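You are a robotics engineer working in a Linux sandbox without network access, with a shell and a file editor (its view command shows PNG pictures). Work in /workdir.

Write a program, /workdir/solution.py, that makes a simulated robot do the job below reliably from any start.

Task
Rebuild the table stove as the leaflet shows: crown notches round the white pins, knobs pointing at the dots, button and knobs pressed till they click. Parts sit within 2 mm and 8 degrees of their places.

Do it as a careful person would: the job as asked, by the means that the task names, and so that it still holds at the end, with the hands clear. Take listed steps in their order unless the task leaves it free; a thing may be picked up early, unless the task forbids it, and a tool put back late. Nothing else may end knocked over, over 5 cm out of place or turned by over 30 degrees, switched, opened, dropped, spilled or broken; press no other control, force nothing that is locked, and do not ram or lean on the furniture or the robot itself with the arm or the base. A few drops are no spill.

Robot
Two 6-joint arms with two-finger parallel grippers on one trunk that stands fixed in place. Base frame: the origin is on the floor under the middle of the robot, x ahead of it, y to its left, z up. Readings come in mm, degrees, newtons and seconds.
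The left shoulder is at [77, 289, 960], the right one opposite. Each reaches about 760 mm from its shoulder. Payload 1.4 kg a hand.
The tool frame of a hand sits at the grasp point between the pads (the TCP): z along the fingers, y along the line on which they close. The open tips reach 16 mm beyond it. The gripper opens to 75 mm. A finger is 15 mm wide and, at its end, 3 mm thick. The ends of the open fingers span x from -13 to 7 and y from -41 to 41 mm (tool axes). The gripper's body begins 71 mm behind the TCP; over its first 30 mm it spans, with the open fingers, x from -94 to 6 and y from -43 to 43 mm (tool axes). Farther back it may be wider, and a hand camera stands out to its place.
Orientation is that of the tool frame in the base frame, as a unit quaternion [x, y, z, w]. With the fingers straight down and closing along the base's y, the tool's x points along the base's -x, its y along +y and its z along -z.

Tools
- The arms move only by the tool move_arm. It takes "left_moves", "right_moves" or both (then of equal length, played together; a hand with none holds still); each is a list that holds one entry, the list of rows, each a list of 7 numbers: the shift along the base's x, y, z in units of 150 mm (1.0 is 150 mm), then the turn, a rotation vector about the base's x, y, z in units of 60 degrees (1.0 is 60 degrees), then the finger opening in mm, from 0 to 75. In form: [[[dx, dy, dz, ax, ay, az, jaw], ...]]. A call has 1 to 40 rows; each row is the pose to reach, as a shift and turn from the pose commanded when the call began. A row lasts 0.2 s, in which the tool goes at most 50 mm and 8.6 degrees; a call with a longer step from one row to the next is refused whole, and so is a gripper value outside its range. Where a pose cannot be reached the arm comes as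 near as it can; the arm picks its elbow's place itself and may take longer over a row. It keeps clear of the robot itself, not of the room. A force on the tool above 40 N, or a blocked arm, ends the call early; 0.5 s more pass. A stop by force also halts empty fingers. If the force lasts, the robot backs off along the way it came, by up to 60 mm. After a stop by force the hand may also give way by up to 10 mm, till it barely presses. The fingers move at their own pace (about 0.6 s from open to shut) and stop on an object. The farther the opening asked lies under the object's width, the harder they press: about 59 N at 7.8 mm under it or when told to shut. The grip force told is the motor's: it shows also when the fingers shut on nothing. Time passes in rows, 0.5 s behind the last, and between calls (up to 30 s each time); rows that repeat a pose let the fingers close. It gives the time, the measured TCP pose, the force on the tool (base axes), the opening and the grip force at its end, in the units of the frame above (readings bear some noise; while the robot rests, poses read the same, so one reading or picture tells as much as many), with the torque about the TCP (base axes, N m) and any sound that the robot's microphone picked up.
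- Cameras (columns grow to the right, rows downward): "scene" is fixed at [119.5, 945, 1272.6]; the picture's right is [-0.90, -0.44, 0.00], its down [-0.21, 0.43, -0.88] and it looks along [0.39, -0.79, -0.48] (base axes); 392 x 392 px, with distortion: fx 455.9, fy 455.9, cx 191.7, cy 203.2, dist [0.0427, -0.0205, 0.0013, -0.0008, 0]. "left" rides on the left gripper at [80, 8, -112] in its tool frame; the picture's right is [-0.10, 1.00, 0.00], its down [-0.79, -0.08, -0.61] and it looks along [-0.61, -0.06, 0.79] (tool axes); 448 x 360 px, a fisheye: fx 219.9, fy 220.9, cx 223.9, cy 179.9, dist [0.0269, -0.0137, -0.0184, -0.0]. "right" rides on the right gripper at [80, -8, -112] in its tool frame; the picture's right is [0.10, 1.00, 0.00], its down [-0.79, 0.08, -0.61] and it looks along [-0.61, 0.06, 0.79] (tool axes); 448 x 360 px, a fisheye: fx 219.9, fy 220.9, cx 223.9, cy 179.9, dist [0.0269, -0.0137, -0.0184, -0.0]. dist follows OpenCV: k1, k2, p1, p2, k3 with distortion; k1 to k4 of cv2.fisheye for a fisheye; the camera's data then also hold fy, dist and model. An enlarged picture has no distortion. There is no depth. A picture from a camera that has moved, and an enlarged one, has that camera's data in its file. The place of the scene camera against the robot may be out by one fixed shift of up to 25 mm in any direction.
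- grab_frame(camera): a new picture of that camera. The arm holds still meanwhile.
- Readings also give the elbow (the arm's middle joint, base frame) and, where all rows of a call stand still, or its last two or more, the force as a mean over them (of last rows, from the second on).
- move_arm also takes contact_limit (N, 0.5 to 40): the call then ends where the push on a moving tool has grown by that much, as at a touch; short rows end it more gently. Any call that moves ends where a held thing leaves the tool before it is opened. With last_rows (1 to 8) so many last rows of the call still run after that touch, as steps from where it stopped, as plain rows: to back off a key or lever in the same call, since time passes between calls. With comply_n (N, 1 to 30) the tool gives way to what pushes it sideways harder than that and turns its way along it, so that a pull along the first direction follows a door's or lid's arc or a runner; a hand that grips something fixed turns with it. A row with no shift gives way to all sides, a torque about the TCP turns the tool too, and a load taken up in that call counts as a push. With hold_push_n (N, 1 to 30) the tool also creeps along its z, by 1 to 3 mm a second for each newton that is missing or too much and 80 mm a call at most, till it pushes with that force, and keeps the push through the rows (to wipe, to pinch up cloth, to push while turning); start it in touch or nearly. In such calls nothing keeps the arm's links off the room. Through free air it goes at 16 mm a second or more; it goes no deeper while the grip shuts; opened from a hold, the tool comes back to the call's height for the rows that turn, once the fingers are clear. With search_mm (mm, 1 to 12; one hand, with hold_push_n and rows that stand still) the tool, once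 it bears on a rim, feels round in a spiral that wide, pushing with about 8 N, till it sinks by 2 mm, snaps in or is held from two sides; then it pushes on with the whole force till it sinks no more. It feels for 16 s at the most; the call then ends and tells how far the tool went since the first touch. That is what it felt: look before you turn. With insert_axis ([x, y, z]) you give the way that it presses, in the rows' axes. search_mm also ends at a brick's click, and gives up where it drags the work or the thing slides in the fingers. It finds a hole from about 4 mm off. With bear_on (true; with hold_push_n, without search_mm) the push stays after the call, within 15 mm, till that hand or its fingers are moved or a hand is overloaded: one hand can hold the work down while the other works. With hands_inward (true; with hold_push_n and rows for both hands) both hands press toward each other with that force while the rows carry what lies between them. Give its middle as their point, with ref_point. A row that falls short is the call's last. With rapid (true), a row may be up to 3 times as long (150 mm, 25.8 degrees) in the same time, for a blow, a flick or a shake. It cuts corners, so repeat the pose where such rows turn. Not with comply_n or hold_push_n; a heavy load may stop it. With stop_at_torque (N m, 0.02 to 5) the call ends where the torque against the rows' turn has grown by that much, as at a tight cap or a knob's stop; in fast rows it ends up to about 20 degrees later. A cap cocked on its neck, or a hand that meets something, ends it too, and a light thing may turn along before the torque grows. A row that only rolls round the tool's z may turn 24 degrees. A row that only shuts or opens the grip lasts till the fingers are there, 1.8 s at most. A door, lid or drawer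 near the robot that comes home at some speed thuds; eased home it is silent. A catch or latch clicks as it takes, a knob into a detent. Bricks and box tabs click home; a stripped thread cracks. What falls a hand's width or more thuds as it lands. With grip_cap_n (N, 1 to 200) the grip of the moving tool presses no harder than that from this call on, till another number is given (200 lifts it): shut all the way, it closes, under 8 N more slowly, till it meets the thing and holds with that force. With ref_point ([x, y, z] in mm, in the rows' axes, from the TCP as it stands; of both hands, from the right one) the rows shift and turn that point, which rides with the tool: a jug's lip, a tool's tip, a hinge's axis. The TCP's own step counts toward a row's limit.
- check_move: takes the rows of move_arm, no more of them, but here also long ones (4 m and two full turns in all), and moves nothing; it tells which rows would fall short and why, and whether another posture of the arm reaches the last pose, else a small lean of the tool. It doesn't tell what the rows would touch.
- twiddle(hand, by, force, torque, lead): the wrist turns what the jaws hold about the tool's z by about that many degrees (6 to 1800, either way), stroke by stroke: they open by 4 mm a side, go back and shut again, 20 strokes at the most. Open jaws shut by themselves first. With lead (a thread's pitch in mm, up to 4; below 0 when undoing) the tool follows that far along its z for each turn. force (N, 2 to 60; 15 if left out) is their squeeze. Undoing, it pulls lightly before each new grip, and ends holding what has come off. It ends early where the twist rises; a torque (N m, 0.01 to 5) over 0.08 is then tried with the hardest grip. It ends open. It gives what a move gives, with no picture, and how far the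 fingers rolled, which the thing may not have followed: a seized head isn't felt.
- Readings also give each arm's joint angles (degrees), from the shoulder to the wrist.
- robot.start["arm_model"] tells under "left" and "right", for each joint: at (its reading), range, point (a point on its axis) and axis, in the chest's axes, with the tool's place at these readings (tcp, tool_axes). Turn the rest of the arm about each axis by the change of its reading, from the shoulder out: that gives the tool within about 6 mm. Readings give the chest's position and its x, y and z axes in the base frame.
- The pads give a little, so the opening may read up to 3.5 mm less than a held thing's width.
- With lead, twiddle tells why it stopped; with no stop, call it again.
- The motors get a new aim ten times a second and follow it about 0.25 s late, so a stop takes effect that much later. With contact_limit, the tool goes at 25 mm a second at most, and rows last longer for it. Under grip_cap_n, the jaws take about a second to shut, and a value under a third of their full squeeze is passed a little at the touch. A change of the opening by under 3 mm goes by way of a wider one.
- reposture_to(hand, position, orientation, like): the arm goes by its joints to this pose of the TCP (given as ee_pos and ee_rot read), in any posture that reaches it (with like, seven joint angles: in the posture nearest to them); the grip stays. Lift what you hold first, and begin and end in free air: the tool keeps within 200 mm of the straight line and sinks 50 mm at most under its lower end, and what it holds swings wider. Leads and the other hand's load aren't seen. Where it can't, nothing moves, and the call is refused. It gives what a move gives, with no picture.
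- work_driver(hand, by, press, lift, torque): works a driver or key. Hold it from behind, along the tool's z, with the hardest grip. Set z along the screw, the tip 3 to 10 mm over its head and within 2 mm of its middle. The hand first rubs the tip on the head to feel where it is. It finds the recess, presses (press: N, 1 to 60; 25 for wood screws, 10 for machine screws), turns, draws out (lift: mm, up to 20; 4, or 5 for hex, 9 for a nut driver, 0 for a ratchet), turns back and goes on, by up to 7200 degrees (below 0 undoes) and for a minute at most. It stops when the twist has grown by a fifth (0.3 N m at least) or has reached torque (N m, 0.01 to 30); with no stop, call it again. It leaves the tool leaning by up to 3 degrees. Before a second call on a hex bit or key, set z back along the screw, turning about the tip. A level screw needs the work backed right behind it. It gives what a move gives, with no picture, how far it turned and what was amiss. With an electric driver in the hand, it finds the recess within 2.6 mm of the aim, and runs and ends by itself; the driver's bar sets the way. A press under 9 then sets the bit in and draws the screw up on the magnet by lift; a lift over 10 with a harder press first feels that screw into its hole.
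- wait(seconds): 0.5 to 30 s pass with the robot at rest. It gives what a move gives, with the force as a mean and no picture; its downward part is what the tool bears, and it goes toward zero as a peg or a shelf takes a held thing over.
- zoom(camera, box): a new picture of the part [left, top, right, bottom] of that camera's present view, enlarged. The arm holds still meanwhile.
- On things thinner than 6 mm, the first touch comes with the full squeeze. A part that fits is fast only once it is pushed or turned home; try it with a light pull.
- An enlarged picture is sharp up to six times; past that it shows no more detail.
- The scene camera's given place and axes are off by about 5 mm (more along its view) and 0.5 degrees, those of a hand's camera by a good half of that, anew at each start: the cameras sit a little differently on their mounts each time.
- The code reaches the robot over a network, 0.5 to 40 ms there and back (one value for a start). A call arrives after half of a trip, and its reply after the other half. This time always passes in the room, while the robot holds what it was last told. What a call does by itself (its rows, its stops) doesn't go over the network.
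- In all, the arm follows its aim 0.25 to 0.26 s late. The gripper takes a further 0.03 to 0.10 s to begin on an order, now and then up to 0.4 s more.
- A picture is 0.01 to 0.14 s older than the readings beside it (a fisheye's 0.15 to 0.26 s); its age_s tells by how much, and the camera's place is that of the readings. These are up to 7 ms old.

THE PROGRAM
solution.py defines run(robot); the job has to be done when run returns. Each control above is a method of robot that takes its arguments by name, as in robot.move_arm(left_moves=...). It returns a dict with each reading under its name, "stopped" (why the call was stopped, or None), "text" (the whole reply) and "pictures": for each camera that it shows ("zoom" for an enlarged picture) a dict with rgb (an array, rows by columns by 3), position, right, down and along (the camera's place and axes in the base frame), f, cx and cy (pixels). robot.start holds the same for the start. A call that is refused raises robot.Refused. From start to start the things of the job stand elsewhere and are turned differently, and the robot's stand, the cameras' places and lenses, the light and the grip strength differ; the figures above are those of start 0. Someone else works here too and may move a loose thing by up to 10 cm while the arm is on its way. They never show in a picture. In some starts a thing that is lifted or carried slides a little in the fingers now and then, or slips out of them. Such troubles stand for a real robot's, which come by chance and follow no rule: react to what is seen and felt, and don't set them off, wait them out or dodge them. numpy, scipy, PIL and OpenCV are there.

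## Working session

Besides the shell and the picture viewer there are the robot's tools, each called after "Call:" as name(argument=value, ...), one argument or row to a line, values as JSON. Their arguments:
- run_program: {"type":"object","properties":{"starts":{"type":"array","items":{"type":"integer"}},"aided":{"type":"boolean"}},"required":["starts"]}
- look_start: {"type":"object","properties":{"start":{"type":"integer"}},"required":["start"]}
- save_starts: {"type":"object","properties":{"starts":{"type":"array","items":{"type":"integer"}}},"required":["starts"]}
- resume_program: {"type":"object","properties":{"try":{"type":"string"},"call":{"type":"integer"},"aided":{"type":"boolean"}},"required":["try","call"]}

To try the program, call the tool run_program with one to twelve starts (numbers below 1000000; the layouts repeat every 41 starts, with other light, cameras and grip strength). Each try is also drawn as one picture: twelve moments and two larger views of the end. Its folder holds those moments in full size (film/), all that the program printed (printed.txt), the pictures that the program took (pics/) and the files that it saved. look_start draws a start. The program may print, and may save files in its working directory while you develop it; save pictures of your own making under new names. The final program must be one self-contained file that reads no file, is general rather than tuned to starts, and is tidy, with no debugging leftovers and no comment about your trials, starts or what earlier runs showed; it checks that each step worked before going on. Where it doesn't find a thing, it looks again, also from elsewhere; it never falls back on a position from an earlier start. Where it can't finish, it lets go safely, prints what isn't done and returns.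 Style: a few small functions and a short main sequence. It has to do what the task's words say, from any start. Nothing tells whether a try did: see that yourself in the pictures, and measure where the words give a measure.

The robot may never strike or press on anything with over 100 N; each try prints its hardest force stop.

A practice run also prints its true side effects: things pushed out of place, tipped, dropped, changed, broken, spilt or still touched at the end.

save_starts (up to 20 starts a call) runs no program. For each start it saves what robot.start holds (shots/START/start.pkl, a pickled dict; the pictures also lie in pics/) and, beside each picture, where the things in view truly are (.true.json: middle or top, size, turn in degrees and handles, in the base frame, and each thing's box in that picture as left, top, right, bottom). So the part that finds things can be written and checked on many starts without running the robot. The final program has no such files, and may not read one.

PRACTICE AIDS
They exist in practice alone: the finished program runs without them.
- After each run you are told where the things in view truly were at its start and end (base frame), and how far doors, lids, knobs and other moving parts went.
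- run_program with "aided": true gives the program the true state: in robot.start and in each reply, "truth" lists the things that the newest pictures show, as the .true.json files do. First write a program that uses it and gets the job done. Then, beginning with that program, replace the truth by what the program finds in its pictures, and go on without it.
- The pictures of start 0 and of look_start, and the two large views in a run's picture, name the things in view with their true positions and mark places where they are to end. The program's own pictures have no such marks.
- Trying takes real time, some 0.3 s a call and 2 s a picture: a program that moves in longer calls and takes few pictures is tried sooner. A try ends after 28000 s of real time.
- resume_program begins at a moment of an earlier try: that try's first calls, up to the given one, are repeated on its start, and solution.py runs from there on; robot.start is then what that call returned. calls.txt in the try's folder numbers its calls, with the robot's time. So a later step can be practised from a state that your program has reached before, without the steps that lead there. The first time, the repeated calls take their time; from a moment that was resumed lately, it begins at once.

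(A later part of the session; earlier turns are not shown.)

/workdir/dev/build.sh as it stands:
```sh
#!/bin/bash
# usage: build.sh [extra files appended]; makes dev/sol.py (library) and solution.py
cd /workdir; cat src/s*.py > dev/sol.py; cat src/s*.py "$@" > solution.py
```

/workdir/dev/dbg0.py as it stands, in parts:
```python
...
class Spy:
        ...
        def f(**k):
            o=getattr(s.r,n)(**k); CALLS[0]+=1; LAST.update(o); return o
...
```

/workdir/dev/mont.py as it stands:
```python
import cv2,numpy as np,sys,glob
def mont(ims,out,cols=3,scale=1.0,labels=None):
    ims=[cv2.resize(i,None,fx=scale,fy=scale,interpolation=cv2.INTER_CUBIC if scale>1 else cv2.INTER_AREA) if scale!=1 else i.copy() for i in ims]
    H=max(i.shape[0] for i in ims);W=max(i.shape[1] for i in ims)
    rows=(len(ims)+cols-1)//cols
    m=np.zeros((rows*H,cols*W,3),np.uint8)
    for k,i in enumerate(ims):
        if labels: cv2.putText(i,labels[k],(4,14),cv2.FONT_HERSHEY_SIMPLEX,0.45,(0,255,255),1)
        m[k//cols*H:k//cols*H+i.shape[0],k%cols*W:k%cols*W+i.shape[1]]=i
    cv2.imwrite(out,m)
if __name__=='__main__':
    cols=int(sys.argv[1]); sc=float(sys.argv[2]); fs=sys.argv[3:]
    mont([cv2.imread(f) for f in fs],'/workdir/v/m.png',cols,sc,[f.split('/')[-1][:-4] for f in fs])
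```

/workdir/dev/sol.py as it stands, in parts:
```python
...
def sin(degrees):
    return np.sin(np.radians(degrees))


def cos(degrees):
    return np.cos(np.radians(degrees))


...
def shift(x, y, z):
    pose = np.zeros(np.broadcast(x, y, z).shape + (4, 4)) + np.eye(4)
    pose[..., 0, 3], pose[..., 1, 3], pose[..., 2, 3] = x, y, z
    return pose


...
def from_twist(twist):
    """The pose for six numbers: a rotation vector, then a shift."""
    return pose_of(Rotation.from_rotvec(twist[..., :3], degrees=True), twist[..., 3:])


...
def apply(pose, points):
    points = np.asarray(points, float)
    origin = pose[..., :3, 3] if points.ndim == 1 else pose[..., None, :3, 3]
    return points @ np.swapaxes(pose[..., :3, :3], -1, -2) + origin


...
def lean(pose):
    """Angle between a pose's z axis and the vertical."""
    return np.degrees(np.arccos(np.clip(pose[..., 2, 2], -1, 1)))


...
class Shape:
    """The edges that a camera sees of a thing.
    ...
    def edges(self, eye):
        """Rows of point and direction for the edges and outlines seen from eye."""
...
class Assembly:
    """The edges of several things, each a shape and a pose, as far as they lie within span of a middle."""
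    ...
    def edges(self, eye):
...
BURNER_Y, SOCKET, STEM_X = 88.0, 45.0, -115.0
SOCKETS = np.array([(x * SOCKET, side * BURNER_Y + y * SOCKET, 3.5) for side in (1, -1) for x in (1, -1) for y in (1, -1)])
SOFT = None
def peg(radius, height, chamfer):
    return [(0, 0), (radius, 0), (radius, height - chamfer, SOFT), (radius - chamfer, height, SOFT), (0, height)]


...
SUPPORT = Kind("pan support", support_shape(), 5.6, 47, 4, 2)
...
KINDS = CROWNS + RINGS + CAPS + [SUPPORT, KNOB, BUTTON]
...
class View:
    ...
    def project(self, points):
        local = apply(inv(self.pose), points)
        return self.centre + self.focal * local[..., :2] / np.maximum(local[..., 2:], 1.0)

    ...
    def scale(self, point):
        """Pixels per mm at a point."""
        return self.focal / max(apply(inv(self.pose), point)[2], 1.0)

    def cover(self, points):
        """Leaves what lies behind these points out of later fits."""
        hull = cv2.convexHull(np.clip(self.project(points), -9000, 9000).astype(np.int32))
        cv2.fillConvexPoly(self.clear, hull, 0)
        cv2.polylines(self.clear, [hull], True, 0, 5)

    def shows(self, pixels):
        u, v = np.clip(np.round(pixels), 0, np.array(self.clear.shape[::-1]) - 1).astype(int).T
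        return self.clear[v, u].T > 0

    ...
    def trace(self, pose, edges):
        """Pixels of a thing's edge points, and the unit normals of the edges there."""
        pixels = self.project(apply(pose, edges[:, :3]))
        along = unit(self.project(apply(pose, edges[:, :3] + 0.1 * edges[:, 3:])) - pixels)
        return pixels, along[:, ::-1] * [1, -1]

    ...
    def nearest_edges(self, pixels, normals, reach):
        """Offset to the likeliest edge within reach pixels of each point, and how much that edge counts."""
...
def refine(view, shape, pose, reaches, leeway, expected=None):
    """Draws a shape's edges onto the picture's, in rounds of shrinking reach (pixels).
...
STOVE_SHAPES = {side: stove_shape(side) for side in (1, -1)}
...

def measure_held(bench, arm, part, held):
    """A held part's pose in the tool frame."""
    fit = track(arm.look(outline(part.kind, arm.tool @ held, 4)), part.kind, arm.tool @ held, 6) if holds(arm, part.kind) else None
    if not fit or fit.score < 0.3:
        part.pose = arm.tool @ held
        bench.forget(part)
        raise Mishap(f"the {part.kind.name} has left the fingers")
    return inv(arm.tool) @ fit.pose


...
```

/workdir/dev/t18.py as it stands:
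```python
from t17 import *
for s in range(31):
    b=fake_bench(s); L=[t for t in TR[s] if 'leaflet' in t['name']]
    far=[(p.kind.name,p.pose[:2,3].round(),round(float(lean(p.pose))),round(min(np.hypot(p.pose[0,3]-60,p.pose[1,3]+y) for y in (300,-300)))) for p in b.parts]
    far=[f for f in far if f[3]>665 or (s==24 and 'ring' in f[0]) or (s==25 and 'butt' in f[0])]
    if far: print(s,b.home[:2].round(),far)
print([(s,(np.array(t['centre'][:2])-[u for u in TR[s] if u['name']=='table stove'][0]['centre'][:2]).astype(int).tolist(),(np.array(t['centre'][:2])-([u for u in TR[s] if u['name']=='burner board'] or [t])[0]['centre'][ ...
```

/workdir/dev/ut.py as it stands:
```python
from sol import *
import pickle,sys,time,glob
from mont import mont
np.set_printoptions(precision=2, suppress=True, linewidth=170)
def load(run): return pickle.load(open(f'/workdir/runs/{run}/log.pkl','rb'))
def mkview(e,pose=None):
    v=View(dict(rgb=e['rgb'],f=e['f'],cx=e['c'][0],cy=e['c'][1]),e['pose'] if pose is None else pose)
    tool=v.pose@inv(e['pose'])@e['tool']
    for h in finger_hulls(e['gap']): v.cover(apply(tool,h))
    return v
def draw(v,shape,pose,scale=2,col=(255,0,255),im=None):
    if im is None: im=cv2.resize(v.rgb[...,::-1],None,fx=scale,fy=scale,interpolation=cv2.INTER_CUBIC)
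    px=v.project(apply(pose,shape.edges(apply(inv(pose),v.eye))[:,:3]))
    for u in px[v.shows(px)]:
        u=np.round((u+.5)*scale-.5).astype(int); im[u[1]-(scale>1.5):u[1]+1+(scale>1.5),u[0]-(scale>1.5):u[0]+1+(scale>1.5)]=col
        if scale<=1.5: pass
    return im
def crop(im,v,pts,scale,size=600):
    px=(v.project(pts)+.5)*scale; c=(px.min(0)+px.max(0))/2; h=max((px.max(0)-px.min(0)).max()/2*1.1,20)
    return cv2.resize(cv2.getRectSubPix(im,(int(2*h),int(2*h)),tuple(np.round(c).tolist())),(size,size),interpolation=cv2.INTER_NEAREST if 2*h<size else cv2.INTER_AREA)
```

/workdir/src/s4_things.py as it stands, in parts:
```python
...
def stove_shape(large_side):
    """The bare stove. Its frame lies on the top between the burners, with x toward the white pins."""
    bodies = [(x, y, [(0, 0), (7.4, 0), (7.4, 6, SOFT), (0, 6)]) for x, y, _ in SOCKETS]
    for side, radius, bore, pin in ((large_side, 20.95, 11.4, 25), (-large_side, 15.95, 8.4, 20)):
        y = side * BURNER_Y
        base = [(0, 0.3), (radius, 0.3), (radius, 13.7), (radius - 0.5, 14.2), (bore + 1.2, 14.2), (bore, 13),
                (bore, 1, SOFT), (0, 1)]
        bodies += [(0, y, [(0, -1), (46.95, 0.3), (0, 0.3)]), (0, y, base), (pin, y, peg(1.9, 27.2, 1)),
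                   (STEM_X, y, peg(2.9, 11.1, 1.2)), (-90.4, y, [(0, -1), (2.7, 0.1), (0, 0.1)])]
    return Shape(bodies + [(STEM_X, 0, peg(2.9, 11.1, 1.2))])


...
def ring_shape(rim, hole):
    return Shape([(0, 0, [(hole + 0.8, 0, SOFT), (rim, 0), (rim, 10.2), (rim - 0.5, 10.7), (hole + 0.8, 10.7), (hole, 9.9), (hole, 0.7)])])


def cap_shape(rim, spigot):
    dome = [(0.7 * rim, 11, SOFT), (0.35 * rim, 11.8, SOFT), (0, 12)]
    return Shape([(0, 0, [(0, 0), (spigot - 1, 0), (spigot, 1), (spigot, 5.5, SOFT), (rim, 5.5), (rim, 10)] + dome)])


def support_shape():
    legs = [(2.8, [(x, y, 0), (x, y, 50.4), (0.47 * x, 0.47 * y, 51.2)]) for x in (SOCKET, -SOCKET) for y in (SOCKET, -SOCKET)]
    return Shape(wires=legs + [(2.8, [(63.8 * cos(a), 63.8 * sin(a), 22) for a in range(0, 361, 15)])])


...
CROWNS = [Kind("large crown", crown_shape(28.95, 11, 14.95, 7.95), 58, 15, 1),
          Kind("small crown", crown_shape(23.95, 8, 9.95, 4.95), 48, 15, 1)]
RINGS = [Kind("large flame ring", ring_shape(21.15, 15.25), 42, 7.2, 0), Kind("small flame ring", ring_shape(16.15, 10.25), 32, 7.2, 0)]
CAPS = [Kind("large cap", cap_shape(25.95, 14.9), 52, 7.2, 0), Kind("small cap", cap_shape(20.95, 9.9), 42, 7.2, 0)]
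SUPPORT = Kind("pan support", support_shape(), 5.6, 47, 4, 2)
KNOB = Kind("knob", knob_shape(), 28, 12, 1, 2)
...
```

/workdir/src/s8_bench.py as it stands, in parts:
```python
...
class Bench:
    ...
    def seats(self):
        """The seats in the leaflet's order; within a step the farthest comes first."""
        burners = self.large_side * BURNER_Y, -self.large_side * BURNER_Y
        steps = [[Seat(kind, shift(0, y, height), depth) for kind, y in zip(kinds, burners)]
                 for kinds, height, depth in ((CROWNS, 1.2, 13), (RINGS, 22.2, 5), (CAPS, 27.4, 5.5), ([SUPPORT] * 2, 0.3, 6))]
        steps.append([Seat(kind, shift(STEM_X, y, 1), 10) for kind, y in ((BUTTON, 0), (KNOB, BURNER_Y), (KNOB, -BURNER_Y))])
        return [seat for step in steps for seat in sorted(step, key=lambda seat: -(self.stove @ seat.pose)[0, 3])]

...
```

View /workdir/runs/015_start4/film.png

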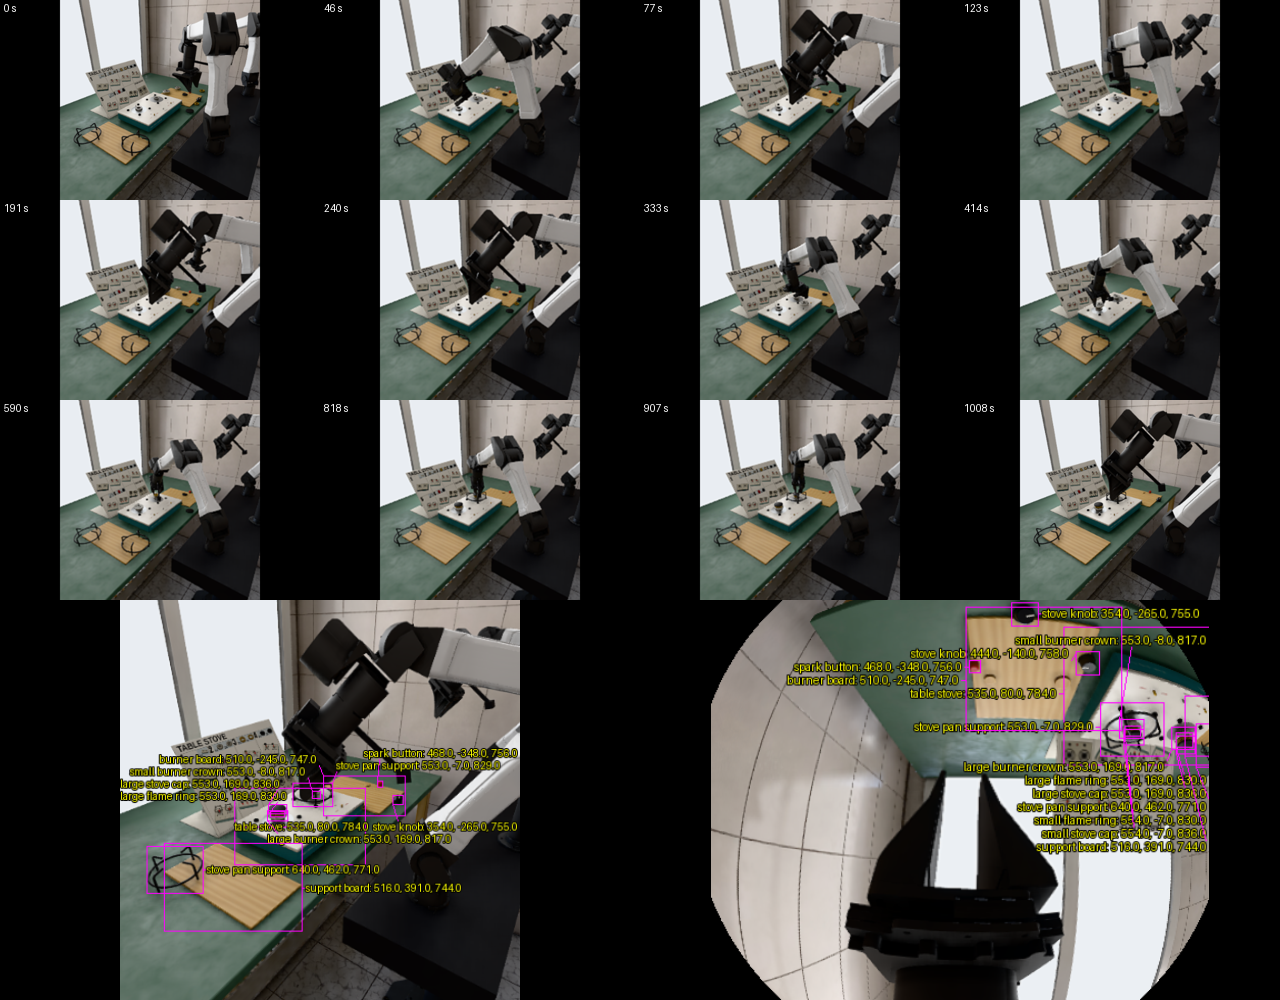

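```bash
cd /workdir/dev; cat > t19.py <<'E'
from ut import *
TR=pickle.load(open('truths.pkl','rb'))
for t in TR[4]: print({k:v for k,v in t.items() if k not in('box',)})
for r in ('015_start4','015_start9'):
    L=load(r); print(r,[(i,e['tag'][:9],[f[0] for f in e['fits']][0][:13] if e['fits'] else '') for i,e in enumerate(L) if e['kind']=='look' and e['tag']=='seated'])
E
python3 t19.py; cat parts5.py | head -60
```

```text
{'name': 'table stove', 'centre': [535.0, 80.0, 784.0], 'size': [360.0, 260.0, 89.0], 'yaw': -90.0, 'tilt': 0, 'foot_top_z': [740.0, 829.0]}
{'name': 'large burner crown', 'centre': [620.0, -234.0, 761.0], 'size': [58.0, 58.0, 26.0], 'yaw': 171.0, 'tilt': 0, 'foot_top_z': [748.0, 773.0]}
{'name': 'large flame ring', 'centre': [407.0, -447.0, 745.0], 'size': [42.0, 42.0, 11.0], 'yaw': 88.0, 'tilt': 0, 'foot_top_z': [740.0, 751.0]}
{'name': 'large stove cap', 'centre': [339.0, -83.0, 746.0], 'size': [52.0, 52.0, 12.0], 'yaw': -173.0, 'tilt': 0, 'foot_top_z': [740.0, 752.0]}
{'name': 'stove pan support', 'centre': [640.0, 462.0, 771.0], 'size': [135.0, 135.0, 53.0], 'yaw': 150.0, 'tilt': 5, 'foot_top_z': [738.0, 803.0]}
{'name': 'small burner crown', 'centre': [583.0, -350.0, 761.0], 'size': [48.0, 48.0, 26.0], 'yaw': -74.0, 'tilt': 0, 'foot_top_z': [748.0, 773.0]}
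{'name': 'small flame ring', 'centre': [345.0, -205.0, 745.0], 'size': [32.0, 32.0, 11.0], 'yaw': 63.0, 'tilt': 0, 'foot_top_z': [740.0, 751.0]}
{'name': 'small stove cap', 'centre': [478.0, -279.0, 754.0], 'size': [42.0, 42.0, 12.0], 'yaw': 14.0, 'tilt': 0, 'foot_top_z': [748.0, 760.0]}
{'name': 'stove pan support', 'centre': [397.0, 370.0, 775.0], 'size': [135.0, 135.0, 53.0], 'yaw': 163.0, 'tilt': 0, 'foot_top_z': [748.0, 801.0]}
{'name': 'stove knob', 'centre': [444.0, -140.0, 758.0], 'size': [28.0, 28.0, 21.0], 'yaw': -169.0, 'tilt': 0, 'foot_top_z': [748.0, 769.0]}
{'name': 'stove knob', 'centre': [354.0, -265.0, 755.0], 'size': [28.0, 28.0, 21.0], 'yaw': 16.0, 'tilt': 21, 'foot_top_z': [739.0, 771.0]}
{'name': 'spark button', 'centre': [468.0, -348.0, 756.0], 'size': [18.0, 18.0, 17.0], 'yaw': -135.0, 'tilt': 0, 'foot_top_z': [748.0, 765.0]}
{'name': 'burner board', 'centre': [510.0, -245.0, 747.0], 'size': [220.0, 290.0, 15.0], 'yaw': -90.0, 'tilt': 0, 'foot_top_z': [740.0, 755.0]}
015_start4 [(50, 'seated', 'small crown'), (64, 'seated', 'large crown'), (80, 'seated', 'large crown'), (87, 'seated', 'small flame r'), (94, 'seated', 'small flame r'), (115, 'seated', 'small flame r'), (126, 'seated', 'large flame r'), (135, 'seated', 'small cap'), (144, 'seated', 'large cap'), (151, 'seated', 'pan support'), (158, 'seated', 'pan support'), (165, 'seated', 'pan support'), (175, 'seated', 'pan support'), (182, 'seated', 'pan support'), (189, 'seated', 'pan support'), (196, 'seated', 'pan support')]
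015_start9 [(55, 'seated', 'small crown'), (68, 'seated', 'large crown'), (79, 'seated', 'small flame r'), (88, 'seated', 'large flame r'), (95, 'seated', 'large flame r')]
from parts3 import *
import t13
def ring(p):
    g=type('o',(),p)
    return Shape([(0,0,[(g.r+g.c3,0,0),(g.R-g.c4,0,0),(g.R,g.c4),(g.R,g.h-g.c),(g.R-g.c,g.h),(g.r+g.c2,g.h),(g.r,g.h-g.c2),(g.r,g.c3)])])
def cap(p):
    g=type('o',(),p)
    return Shape([(0,0,[(0,0),(g.sp-1,0),(g.sp,1),(g.sp,g.z0,0),(g.R,g.z0),(g.R,g.z1),(g.R*.7,g.za,0),(g.R*.35,g.zb,0),(0,g.z2)])])
M={'large flame ring':(ring,dict(R=20.95,r=15.4,h=11,c=.5,c2=1,c3=1,c4=.1),('R',)),'small flame ring':(ring,dict(R=15.95,r=10.4,h=11,c=.5,c2=1,c3=1,c4=.1),('R',)),
'large stove cap':(cap,dict(R=25.95,sp=15,z0=5.5,z1=10,z2=12,za=11,zb=11.8),('R','z1'))}
ims=[]
for name in M:
    make,p,fixed=M[name]; k=t13.kind_of(name); vs=[(mkview(e),e['tag'][2]) for e in es if e['tag'][1]==name]
    for rnd in range(2):
        k.shape=sh=make(p); data=[]
        for v,c in vs:
            f=t13.locate(v,k,c,25,top=40 if 'cap' in name else 10)[0]
            if f.score>.25 and f.seen>.7: data.append((v,f.pose))
        for it in range(6): p,data=dimstep(make,p,data,fixed,[4,4,3,3,2,2][it],poseprior=np.tile([.1,.1,.1,.05,.05,.05],len(data)))
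    print(name,len(vs)); show(p); sh=make(p); print([(round(float(refine(v,sh,P,(2,2),(1,)*6).score),2),round(float(P[2,3]),1),round(float(lean(P)),1)) for v,P in data])
    ims+=[big(v,sh,P) for v,P in data][-4:]
mont(ims,'/workdir/v/m.png',4,1)
```

```bash
cd /workdir/dev; cat > t20.py <<'E'
from ut import *
K={k.name:k for k in KINDS}
def show(run,idx,scale=4,size=620,cols=2,raw=True):
    L=load(run); ims=[]
    for i in idx:
        e=L[i]; v=mkview(e); f=[f for f in e['fits'] if f[0]!='stove'][-1]; sh=K[f[0]].shape
        pts=apply(f[1],sh.points)
        if raw: ims.append(crop(cv2.resize(v.rgb[...,::-1],None,fx=scale,fy=scale,interpolation=cv2.INTER_CUBIC),v,pts,scale,size))
        ims.append(crop(draw(v,sh,f[1],scale),v,pts,scale,size))
    mont(ims,'/workdir/v/m.png',cols)
if __name__=='__main__': show(sys.argv[1],list(map(int,sys.argv[2:])),cols=4,size=450)
E
python3 t20.py 015_start4 83 112 115 118 123 126
```

```text
(no output)
```

View /workdir/v/m.png

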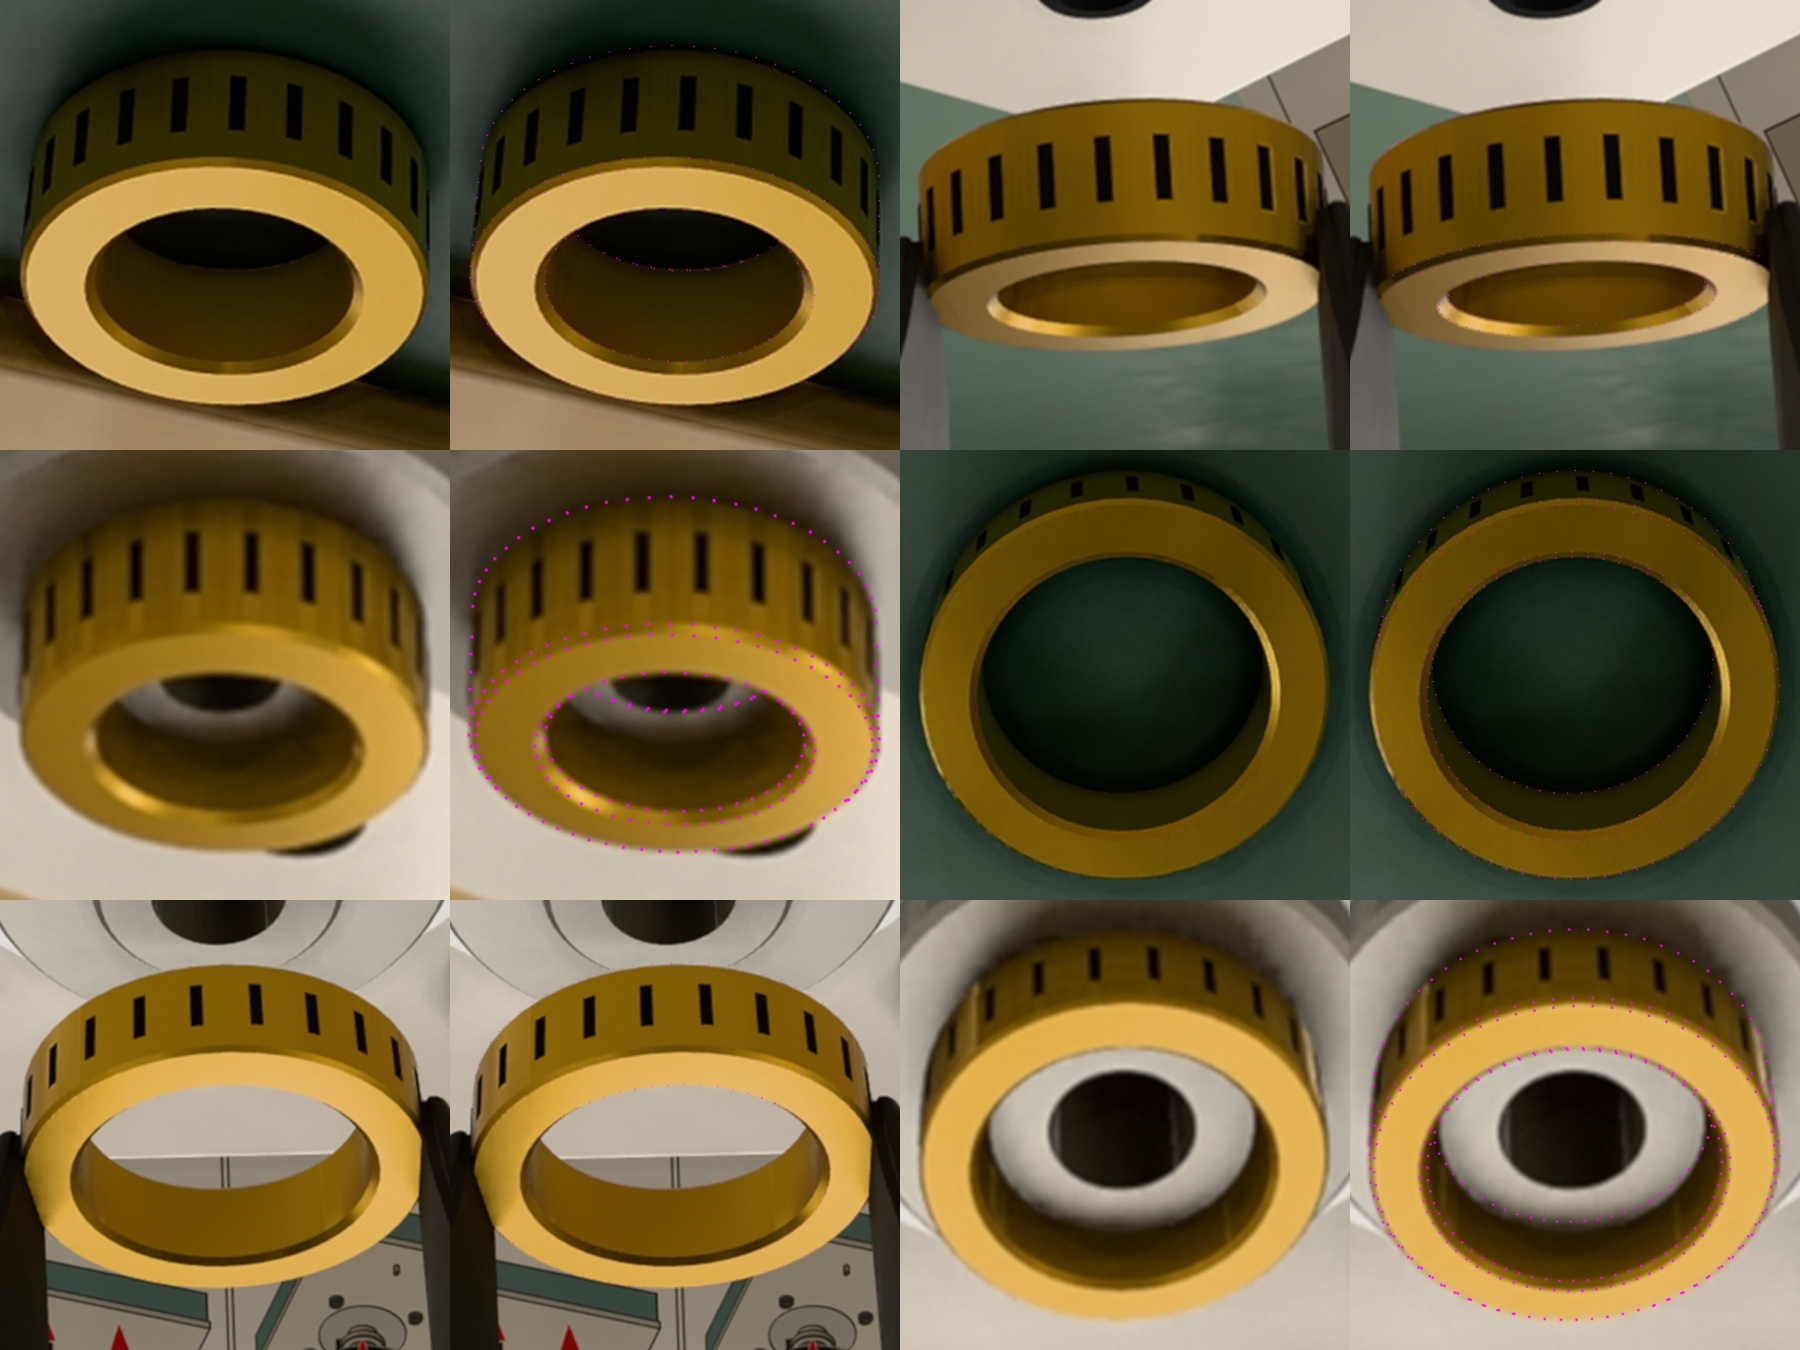

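```bash
cd /workdir/dev; python3 -c "
from t20 import *
show('015_start4',[147,155,151,175],scale=3,size=620,cols=3,raw=False)
L=load('015_start4')
ims=[]
for i in (147,155,151,175,148,150):
    e=L[i]; v=mkview(e); im=None
    for f in e['fits']:
        if f[0]=='stove':
            sh=Assembly([(STOVE_SHAPES[e['large']],np.eye(4))]+[(K[n].shape,p) for n,p in e['built']],e['seat'][:3,3],130); im=draw(v,sh,f[1],1.4,(0,255,0),im)
        else: im=draw(v,K[f[0]].shape,f[1],1.4,im=im)
    ims.append(im)
mont(ims,'/workdir/v/m.png',3)
"
```

```text
(no output)
```

View /workdir/v/m.png

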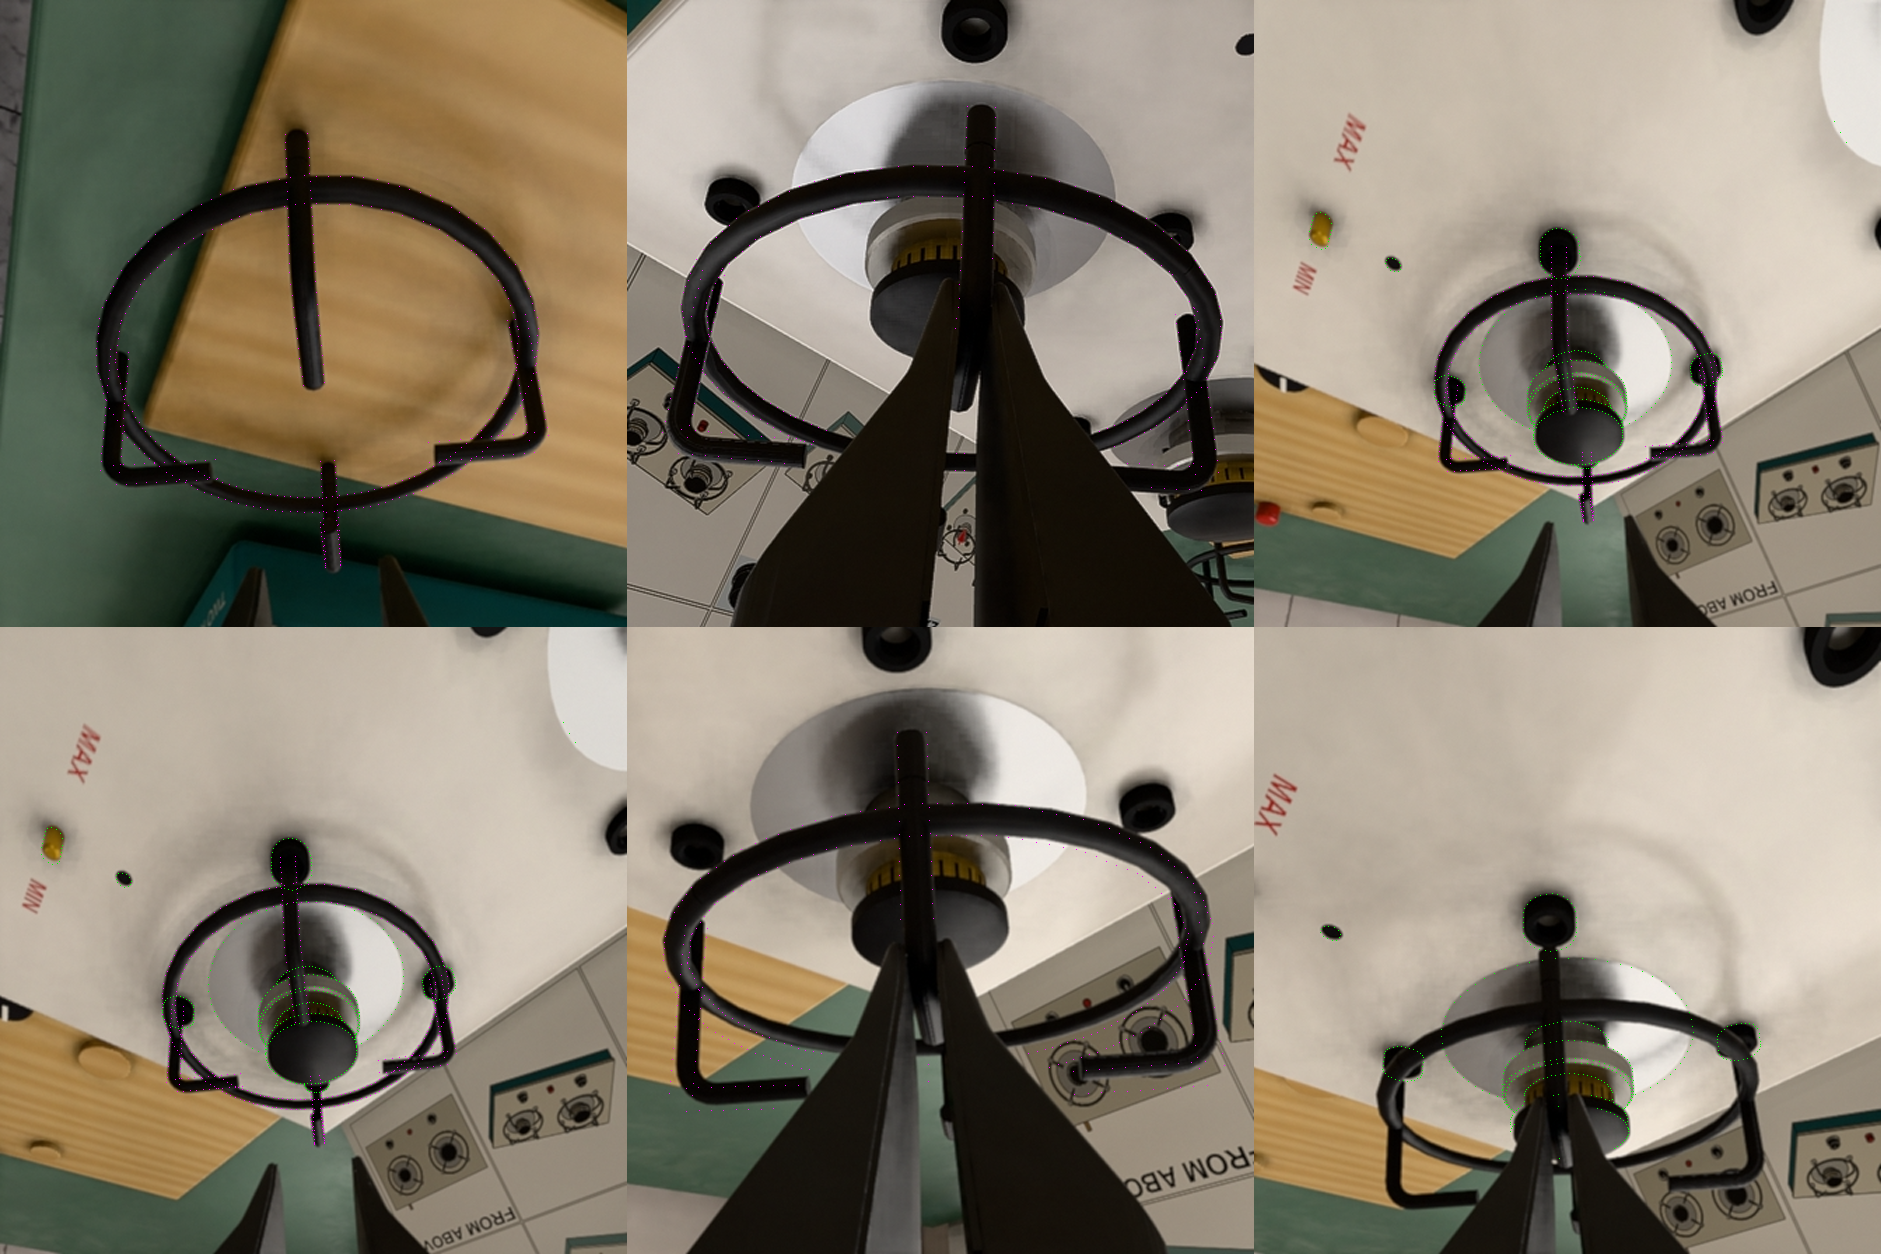

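```bash
cd /workdir/dev; cat > joint.py <<'E'
from ut import *
from scipy.spatial import cKDTree
O=lambda p:type('o',(),p)
def stove(p,large):
    g=O(p); bodies=[(x,y,[(0,0),(g.sockR,0),(g.sockR,g.sockH,SOFT),(0,g.sockH)]) for x,y,_ in SOCKETS]
    for side,radius,bore,pin,dish in ((large,g.baseL,g.boreL,g.pinL,g.dishL),(-large,g.baseS,g.boreS,g.pinS,g.dishS)):
        y=side*BURNER_Y
        base=[(0,g.dishZ),(radius,g.dishZ),(radius,g.baseZ-.5),(radius-.5,g.baseZ),(bore+1.2,g.baseZ),(bore,g.baseZ-1.2),(bore,1,SOFT),(0,1)]
        bodies+=[(0,y,[(0,-1),(dish,g.dishZ),(0,g.dishZ)]),(0,y,base),(pin,y,peg(g.pinR,g.pinH,1)),(g.stemX,y,peg(g.stemR,g.stemH,1.2)),(g.dotX,y,[(0,-1),(g.dotR,g.dotZ),(0,g.dotZ)])]
    return Shape(bodies+[(g.stemX,0,peg(g.stemR,g.stemH,1.2))])
def crown(p,s):
    g=O(p); rim,spigot,hub,hole=(p[k+s] for k in('crR','crSp','crHub','crHole'))
    profile=[(hole,0,SOFT),(spigot,0,SOFT),(spigot,g.cz0,SOFT),(rim,g.cz0),(rim,g.cz1-g.cc),(rim-g.cc,g.cz1),(hub,g.cz1,SOFT),(hub,g.cz2-1),(hub-1,g.cz2),(hole,g.cz2)]
    z=g.cz1+.05; notch=[(rim-1.2,3,z),(rim-8,3,z),(rim-8,-3,z),(rim-1.2,-3,z)]
    return Shape([(0,0,profile)],[notch],notch=3.3)
def ring(p,s):
    g=O(p); rim,hole=p['riR'+s],p['riHole'+s]
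    return Shape([(0,0,[(hole+g.rc2,0,SOFT),(rim,0),(rim,g.rh-g.rc),(rim-g.rc,g.rh),(hole+g.rc2,g.rh),(hole,g.rh-g.rc2),(hole,g.rc3)])])
def cap(p,s):
    g=O(p); rim,sp=p['caR'+s],p['caSp'+s]
    return Shape([(0,0,[(0,0),(sp-1,0),(sp,1),(sp,g.pz0,SOFT),(rim,g.pz0),(rim,g.pz1),(.7*rim,g.pza,SOFT),(.35*rim,g.pzb,SOFT),(0,g.pz2)])])
def support(p):
    g=O(p)
    legs=[(g.legr,[(x*g.leg,y*g.leg,0),(x*g.leg2,y*g.leg2,g.topz),(x*g.inn,y*g.inn,g.innz)]) for x in(1,-1) for y in(1,-1)]
    return Shape(wires=legs+[(g.ringr,[(g.ringR*cos(a+g.ph),g.ringR*sin(a+g.ph),g.ringz) for a in range(0,361,15)])])
def knob(p):
    g=O(p); z=g.kh+g.kpz; pointer=[(g.kp0,g.kpw,z),(g.kp1,g.kpw,z),(g.kp1,-g.kpw,z),(g.kp0,-g.kpw,z),(g.kp0,g.kpw,z)]
    return Shape([(0,0,[(0,0),(g.kR,0),(g.kR,g.kz0),(g.kR1,g.kz1),(g.kR2,g.kz2,SOFT),(g.kR3,g.kh),(0,g.kh)])],[pointer])
def button(p):
    g=O(p); return Shape([(0,0,[(0,0),(8.5,0,SOFT),(g.bR,.5,SOFT),(g.bR,g.bz,SOFT),(g.bR1,g.bh,SOFT),(0,g.bh)])])
MAKE={'stove1':lambda p:stove(p,1),'stove-1':lambda p:stove(p,-1),'large crown':lambda p:crown(p,'L'),'small crown':lambda p:crown(p,'S'),'large flame ring':lambda p:ring(p,'L'),'small flame ring':lambda p:ring(p,'S'),
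 'large cap':lambda p:cap(p,'L'),'small cap':lambda p:cap(p,'S'),'pan support':support,'knob':knob,'button':button}
P0=dict(sockR=7.4,sockH=6,baseL=20.95,baseS=15.95,boreL=11.4,boreS=8.4,pinL=25,pinS=20,dishL=46.95,dishS=46.95,dishZ=.3,baseZ=14.2,pinR=1.9,pinH=27.2,stemX=-115,stemR=2.9,stemH=11.1,dotX=-90.4,dotR=2.7,dotZ=.1,
 crRL=28.95,crRS=23.95,crSpL=11,crSpS=8,crHubL=14.95,crHubS=9.95,crHoleL=7.95,crHoleS=4.95,cz0=13,cz1=21,cz2=25.5,cc=1,
 riRL=21.45,riRS=16.45,riHoleL=15.45,riHoleS=10.45,rh=11,rc=.5,rc2=.8,rc3=.7,caRL=25.95,caRS=20.95,caSpL=14.9,caSpS=9.9,pz0=5.5,pz1=10,pza=11,pzb=11.8,pz2=12,
 legr=2.8,leg=45,leg2=45,topz=50.4,inn=21.1,innz=51.2,ringr=2.8,ringR=63.8,ringz=22,ph=0,
 kR=16.95,kz0=4,kR1=14.95,kz1=6.1,kR2=14,kz2=18,kR3=12.45,kh=21,kpz=.5,kp0=1,kp1=13,kpw=1.2,bR=8.97,bz=15,bR1=7.5,bh=17,
 Hcrown=2,Hring=23,Hcap=28.5,Hsupport=.3,Hknob=1,Hbutton=1)
def shapes(p): return {k:f(p) for k,f in MAKE.items()}
def assemble(S,p,item):
    if 'single' in item: return S[item['single']]
    return Assembly([(S['stove%d'%item['large']],np.eye(4))]+[(S[n],shift(q[0,3],q[1,3],p['H'+n.split()[-1]])) for n,q in item['built']],item['seat'][:3,3],item['span'])
def collect(runs,bad=(),singles=True):
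    data=[]
    for run in runs:
        L=load(run); held=None
        for i,e in enumerate(L):
            if e['kind']!='look' or not e['fits'] or (run,i) in bad: continue
            v=mkview(e); F={f[0]=='stove':f for f in e['fits']}
            if e['tag']=='measure_held': held=(F[False][0],inv(e['tool'])@F[False][1])
            if True in F:
                it=dict(id=(run[-6:],i,e['tag'][:4]),v=v,large=e['large'],built=list(e['built']),seat=e['seat'],span=130,pose=F[True][1])
                if e['tag']=='seated': it['built'].append((F[False][0],e['seat']))
                else:
                    k=[k for k in KINDS if k.name==held[0]][0]
                    for h in k.shape.hulls[:-1 if k is SUPPORT else None]: v.cover(apply(e['tool']@held[1],h))
                if F[True][2]>.4: data.append(it)
            elif singles and F[False][2]>.55 and e['tag']!='gather': data.append(dict(id=(run[-6:],i,F[False][0]),v=v,single=F[False][0],pose=F[False][1]))
    return data
def step(p,data,fixed,reach,lam=3):
    keys=[k for k in p if k not in fixed]; S=shapes(p); alts=[]
    for k in keys:
        q={**p,k:p[k]+.02}; S2=shapes(q); ch={n for n in S if S[n].points.shape!=S2[n].points.shape or not np.array_equal(S[n].points,S2[n].points) or not np.array_equal(S[n].marks,S2[n].marks) or not np.array_equal(S[n].wires,S2[n].wires)}
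        if k[0]=='H': ch={'H'+k[1:]}
        alts.append((q,S2,ch))
    N=np.eye(len(keys))*lam; g=np.zeros(len(keys)); back=[]
    for it in data:
        v,P=it['v'],it['pose']; eye=apply(inv(P),v.eye); E=assemble(S,p,it).edges(eye); px,n=v.trace(P,E); off,w=v.nearest_edges(px,n,reach)
        names={it['single']} if 'single' in it else {'stove%d'%it['large']}|{n_ for n_,_ in it['built']}|{'H'+n_.split()[-1] for n_,_ in it['built']}
        G=np.stack([((v.project(apply(P,E[:,:3]+.01*a))-px)*n).sum(1)/.01 for a in np.eye(3)],1); B=np.c_[np.radians(np.cross(E[:,:3],G)),G]; A=np.zeros((len(E),len(keys)))
        for j,(q,S2,ch) in enumerate(alts):
            if ch&names:
                E2=assemble(S2,q,it).edges(eye); d,i=cKDTree(E2[:,:3]).query(E[:,:3]); A[:,j]=np.where(d<.06,(G*(E2[i,:3]-E[:,:3])).sum(1)/.02,0)
        w=w/(1+(off/(.3*reach))**2)*(min(1,(4/v.scale(P[:3,3]))**2)); it['score']=(w>0)@np.exp(-.5*(off/.6)**2)/max(v.shows(px).sum(),1)
        BB=inv(B.T@(w[:,None]*B)+np.eye(6)*.02); AB=A.T@(w[:,None]*B); Bb=B.T@(w*off)
        N+=A.T@(w[:,None]*A)-AB@BB@AB.T; g+=A.T@(w*off)-AB@BB@Bb; back.append((BB,AB,Bb))
    x=np.linalg.solve(N,g); sd=np.sqrt(np.diag(inv(N)))
    for it,(BB,AB,Bb) in zip(data,back): it['pose']=it['pose']@from_twist(BB@(Bb-AB.T@x))
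    return {**p,**{k:p[k]+x[j] for j,k in enumerate(keys)}},dict(zip(keys,sd))
def repose(p,data,reaches=(4,3,3,2,2)):
    S=shapes(p)
    for it in data:
        f=refine(it['v'],assemble(S,p,it),it['pose'],reaches,(3,3,3,8,8,8)); it['pose']=f.pose; it['score']=f.score
if __name__=='__main__':
    bad=[('015_start4',i) for i in (87,94,148)]+[('015_start9',i) for i in (88,59)]
    data=collect(['015_start4','015_start9'],bad); print(len(data)); p=dict(P0); repose(p,data)
    fixed=[k for k in p if k[0] in 'kb' and not k.startswith(('base','bore'))]+['Hknob','Hbutton','leg','cz0','pz0','dotZ','Hsupport']
    for reach in (4,4,3,3,2,2):
        t=time.time(); p,sd=step(p,data,fixed,reach); print(reach,round(np.mean([it['score'] for it in data]),3),round(time.time()-t),flush=True)
    print(' '.join('%s=%.2f(%+.2f)'%(k,p[k],p[k]-P0[k]) for k in sd))
    pickle.dump((p,[it['pose'] for it in data]),open('joint.pkl','wb'))
    print([(it['id'][1],round(float(it['score']),2),round(float(lean(it['pose'])),1)) for it in data if 'large' in it])
E
time python3 joint.py
```

```text
162
4 0.744 52
4 0.764 50
3 0.772 57
3 0.775 61
2 0.78 59
2 0.785 58
sockR=7.31(-0.09) sockH=5.08(-0.92) baseL=21.01(+0.06) baseS=15.93(-0.02) boreL=11.19(-0.21) boreS=8.33(-0.07) pinL=25.17(+0.17) pinS=20.08(+0.08) dishL=46.93(-0.02) dishS=46.95(+0.00) dishZ=-0.03(-0.33) baseZ=13.61(-0.59) pinR=1.79(-0.11) pinH=26.13(-1.07) stemX=-114.99(+0.01) stemR=2.91(+0.01) stemH=10.56(-0.54) dotX=-90.46(-0.06) dotR=2.81(+0.11) crRL=28.93(-0.02) crRS=23.95(-0.00) crSpL=10.55(-0.45) crSpS=8.08(+0.08) crHubL=14.96(+0.01) crHubS=9.97(+0.02) crHoleL=7.92(-0.03) crHoleS=4.91(-0.04) cz1=21.00(-0.00) cz2=25.48(-0.02) cc=1.00(+0.00) riRL=21.44(-0.01) riRS=16.47(+0.02) riHoleL=15.44(-0.01) riHoleS=10.46(+0.01) rh=10.60(-0.40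) rc=0.48(-0.02) rc2=0.80(+0.00) rc3=0.37(-0.33) caRL=26.11(+0.16) caRS=21.04(+0.09) caSpL=14.90(+0.00) caSpS=9.90(+0.00) pz1=10.00(-0.00) pza=11.00(+0.00) pzb=11.80(+0.00) pz2=12.00(+0.00) legr=2.72(-0.08) leg2=44.86(-0.14) topz=49.15(-1.25) inn=21.05(-0.05) innz=49.90(-1.30) ringr=2.80(-0.00) ringR=63.62(-0.18) ringz=19.82(-2.18) ph=-0.10(-0.10) Hcrown=1.84(-0.16) Hring=23.52(+0.52) Hcap=28.67(+0.17)
[(48, 0.85, 0.1), (49, 0.85, 0.1), (50, 0.79, 0.5), (62, 0.97, 0.1), (63, 0.95, 0.1), (72, 0.79, 0.2), (78, 0.79, 0.2), (80, 0.75, 0.5), (85, 0.82, 0.3), (86, 0.85, 0.2), (92, 0.79, 0.4), (93, 0.83, 0.3), (113, 0.72, 0.4), (114, 0.75, 0.4), (115, 0.66, 0.7), (124, 0.74, 0.4), (125, 0.83, 0.2), (126, 0.67, 0.7), (133, 0.76, 0.5), (134, 0.81, 0.4), (135, 0.74, 0.6), (142, 0.72, 0.8), (143, 0.79, 0.4), (144, 0.57, 0.8), (149, 0.71, 0.5), (150, 0.78, 0.5), (151, 0.56, 0.8), (156, 0.74, 0.3), (157, 0.83, 0.3), (158, 0.55, 1.4), (163, 0.74, 0.3), (164, 0.81, 0.3), (165, 0.52, 1.3), (173, 0.57, 1.0), (174, 0.66, 0.7), (175, 0.48, 0.5), (180, 0.58, 0.9), (181, 0.68, 0.6), (182, 0.5, 0.7), (187, 0.58, 0.9), (188, 0.65, 0.6), (189, 0.5, 1.1), (194, 0.57, 0.9), (195, 0.68, 0.7), (196, 0.53, 1.2), (53, 0.85, 0.1), (54, 0.85, 0.2), (55, 0.83, 0.2), (66, 0.98, 0.3), (67, 0.98, 0.3), (68, 0.85, 0.9), (77, 0.8, 0.3), (78, 0.87, 0.4), (79, 0.7, 0.1), (86, 0.91, 0.4), (87, 0.87, 0.7), (93, 0.8, 0.3), (94, 0.85, 0.2), (95, 0.71, 0.4)]
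real	5m47.249s
user	5m56.166s
sys	0m1.776s
```

```bash
cd /workdir; python3 - <<'E'
import re
s=open('src/s4_things.py').read()
s=s.replace("[(0, 0), (7.4, 0), (7.4, 6, SOFT), (0, 6)]","[(0, 0), (7.3, 0), (7.3, 5.1, SOFT), (0, 5.1)]")
s=s.replace("((large_side, 20.95, 11.4, 25), (-large_side, 15.95, 8.4, 20))","((large_side, 21, 11.25, 25.1), (-large_side, 15.95, 8.3, 20.1))")
s=s.replace("""[(0, 0.3), (radius, 0.3), (radius, 13.7), (radius - 0.5, 14.2), (bore + 1.2, 14.2), (bore, 13),
                (bore, 1, SOFT), (0, 1)]""","""[(0, 0), (radius, 0), (radius, 13.1), (radius - 0.5, 13.6), (bore + 1.2, 13.6), (bore, 12.4),
                (bore, 1, SOFT), (0, 1)]""")
s=s.replace("(46.95, 0.3), (0, 0.3)]), (0, y, base), (pin, y, peg(1.9, 27.2, 1))","(46.95, 0), (0, 0)]), (0, y, base), (pin, y, peg(1.8, 26.1, 1))")
s=s.replace("peg(2.9, 11.1, 1.2)","peg(2.9, 10.6, 1.2)").replace("(-90.4, y, [(0, -1), (2.7, 0.1)","(-90.45, y, [(0, -1), (2.8, 0.1)")
s=s.replace("[(hole + 0.8, 0, SOFT), (rim, 0), (rim, 10.2), (rim - 0.5, 10.7), (hole + 0.8, 10.7), (hole, 9.9), (hole, 0.7)])])",
 "[(hole + 0.8, 0, SOFT), (rim - 0.5, 0, SOFT), (rim, 0.45), (rim, 10.55), (rim - 0.5, 11.05), (hole + 0.8, 11.05),\n                          (hole, 10.25), (hole, 0.8)])])")
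s=s.replace("legs = [(2.8, [(x, y, 0), (x, y, 50.4), (0.47 * x, 0.47 * y, 51.2)])","legs = [(2.75, [(x, y, 0), (x, y, 49.2), (0.47 * x, 0.47 * y, 50)])")
s=s.replace("(63.8 * cos(a), 63.8 * sin(a), 22)","(63.65 * cos(a), 63.65 * sin(a), 19.9)")
s=s.replace("ring_shape(21.15, 15.25)","ring_shape(21.45, 15.45)").replace("ring_shape(16.15, 10.25)","ring_shape(16.47, 10.46)")
s=s.replace("cap_shape(25.95, 14.9)","cap_shape(26.05, 14.9)").replace("cap_shape(20.95, 9.9)","cap_shape(21, 9.9)").replace("support_shape(), 5.6, 47,","support_shape(), 5.6, 46,")
open('src/s4_things.py','w').write(s)
s=open('src/s8_bench.py').read()
s=s.replace("((CROWNS, 1.2, 13), (RINGS, 22.2, 5), (CAPS, 27.4, 5.5), ([SUPPORT] * 2, 0.3, 6))","((CROWNS, 1.85, 12), (RINGS, 23, 4.5), (CAPS, 28.6, 5.5), ([SUPPORT] * 2, 0.2, 5))")
open('src/s8_bench.py','w').write(s)
E
dev/build.sh dev/dbg0.py; cd dev; sed -i '$d' t18.py; python3 t18.py
```

```text
0 [561. 148.] [('small cap', array([ 747., -171.]), 0, 699)]
6 [565. 139.] [('pan support', array([706., 477.]), 0, 670)]
7 [504. 177.] [('small flame ring', array([ 723., -181.]), 0, 674)]
13 [557. 165.] [('small crown', array([ 720., -194.]), 0, 668)]
14 [443. 187.] [('small crown', array([ 735., -152.]), 0, 691)]
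18 [522. 185.] [('small cap', array([709., -77.]), 0, 686)]
19 [554. 185.] [('small cap', array([ 747., -183.]), 0, 697)]
20 [499. 144.] [('small crown', array([ 727., -254.]), 0, 669)]
24 [578. 193.] [('large flame ring', array([ 707., -147.]), 21, 665), ('small crown', array([ 730., -268.]), 0, 671), ('small flame ring', array([ 541., -196.]), 0, 492)]
25 [600. 125.] [('button', array([ 471., -314.]), 0, 411)]
30 [509. 237.] [('small cap', array([708., -80.]), 0, 684)]
```

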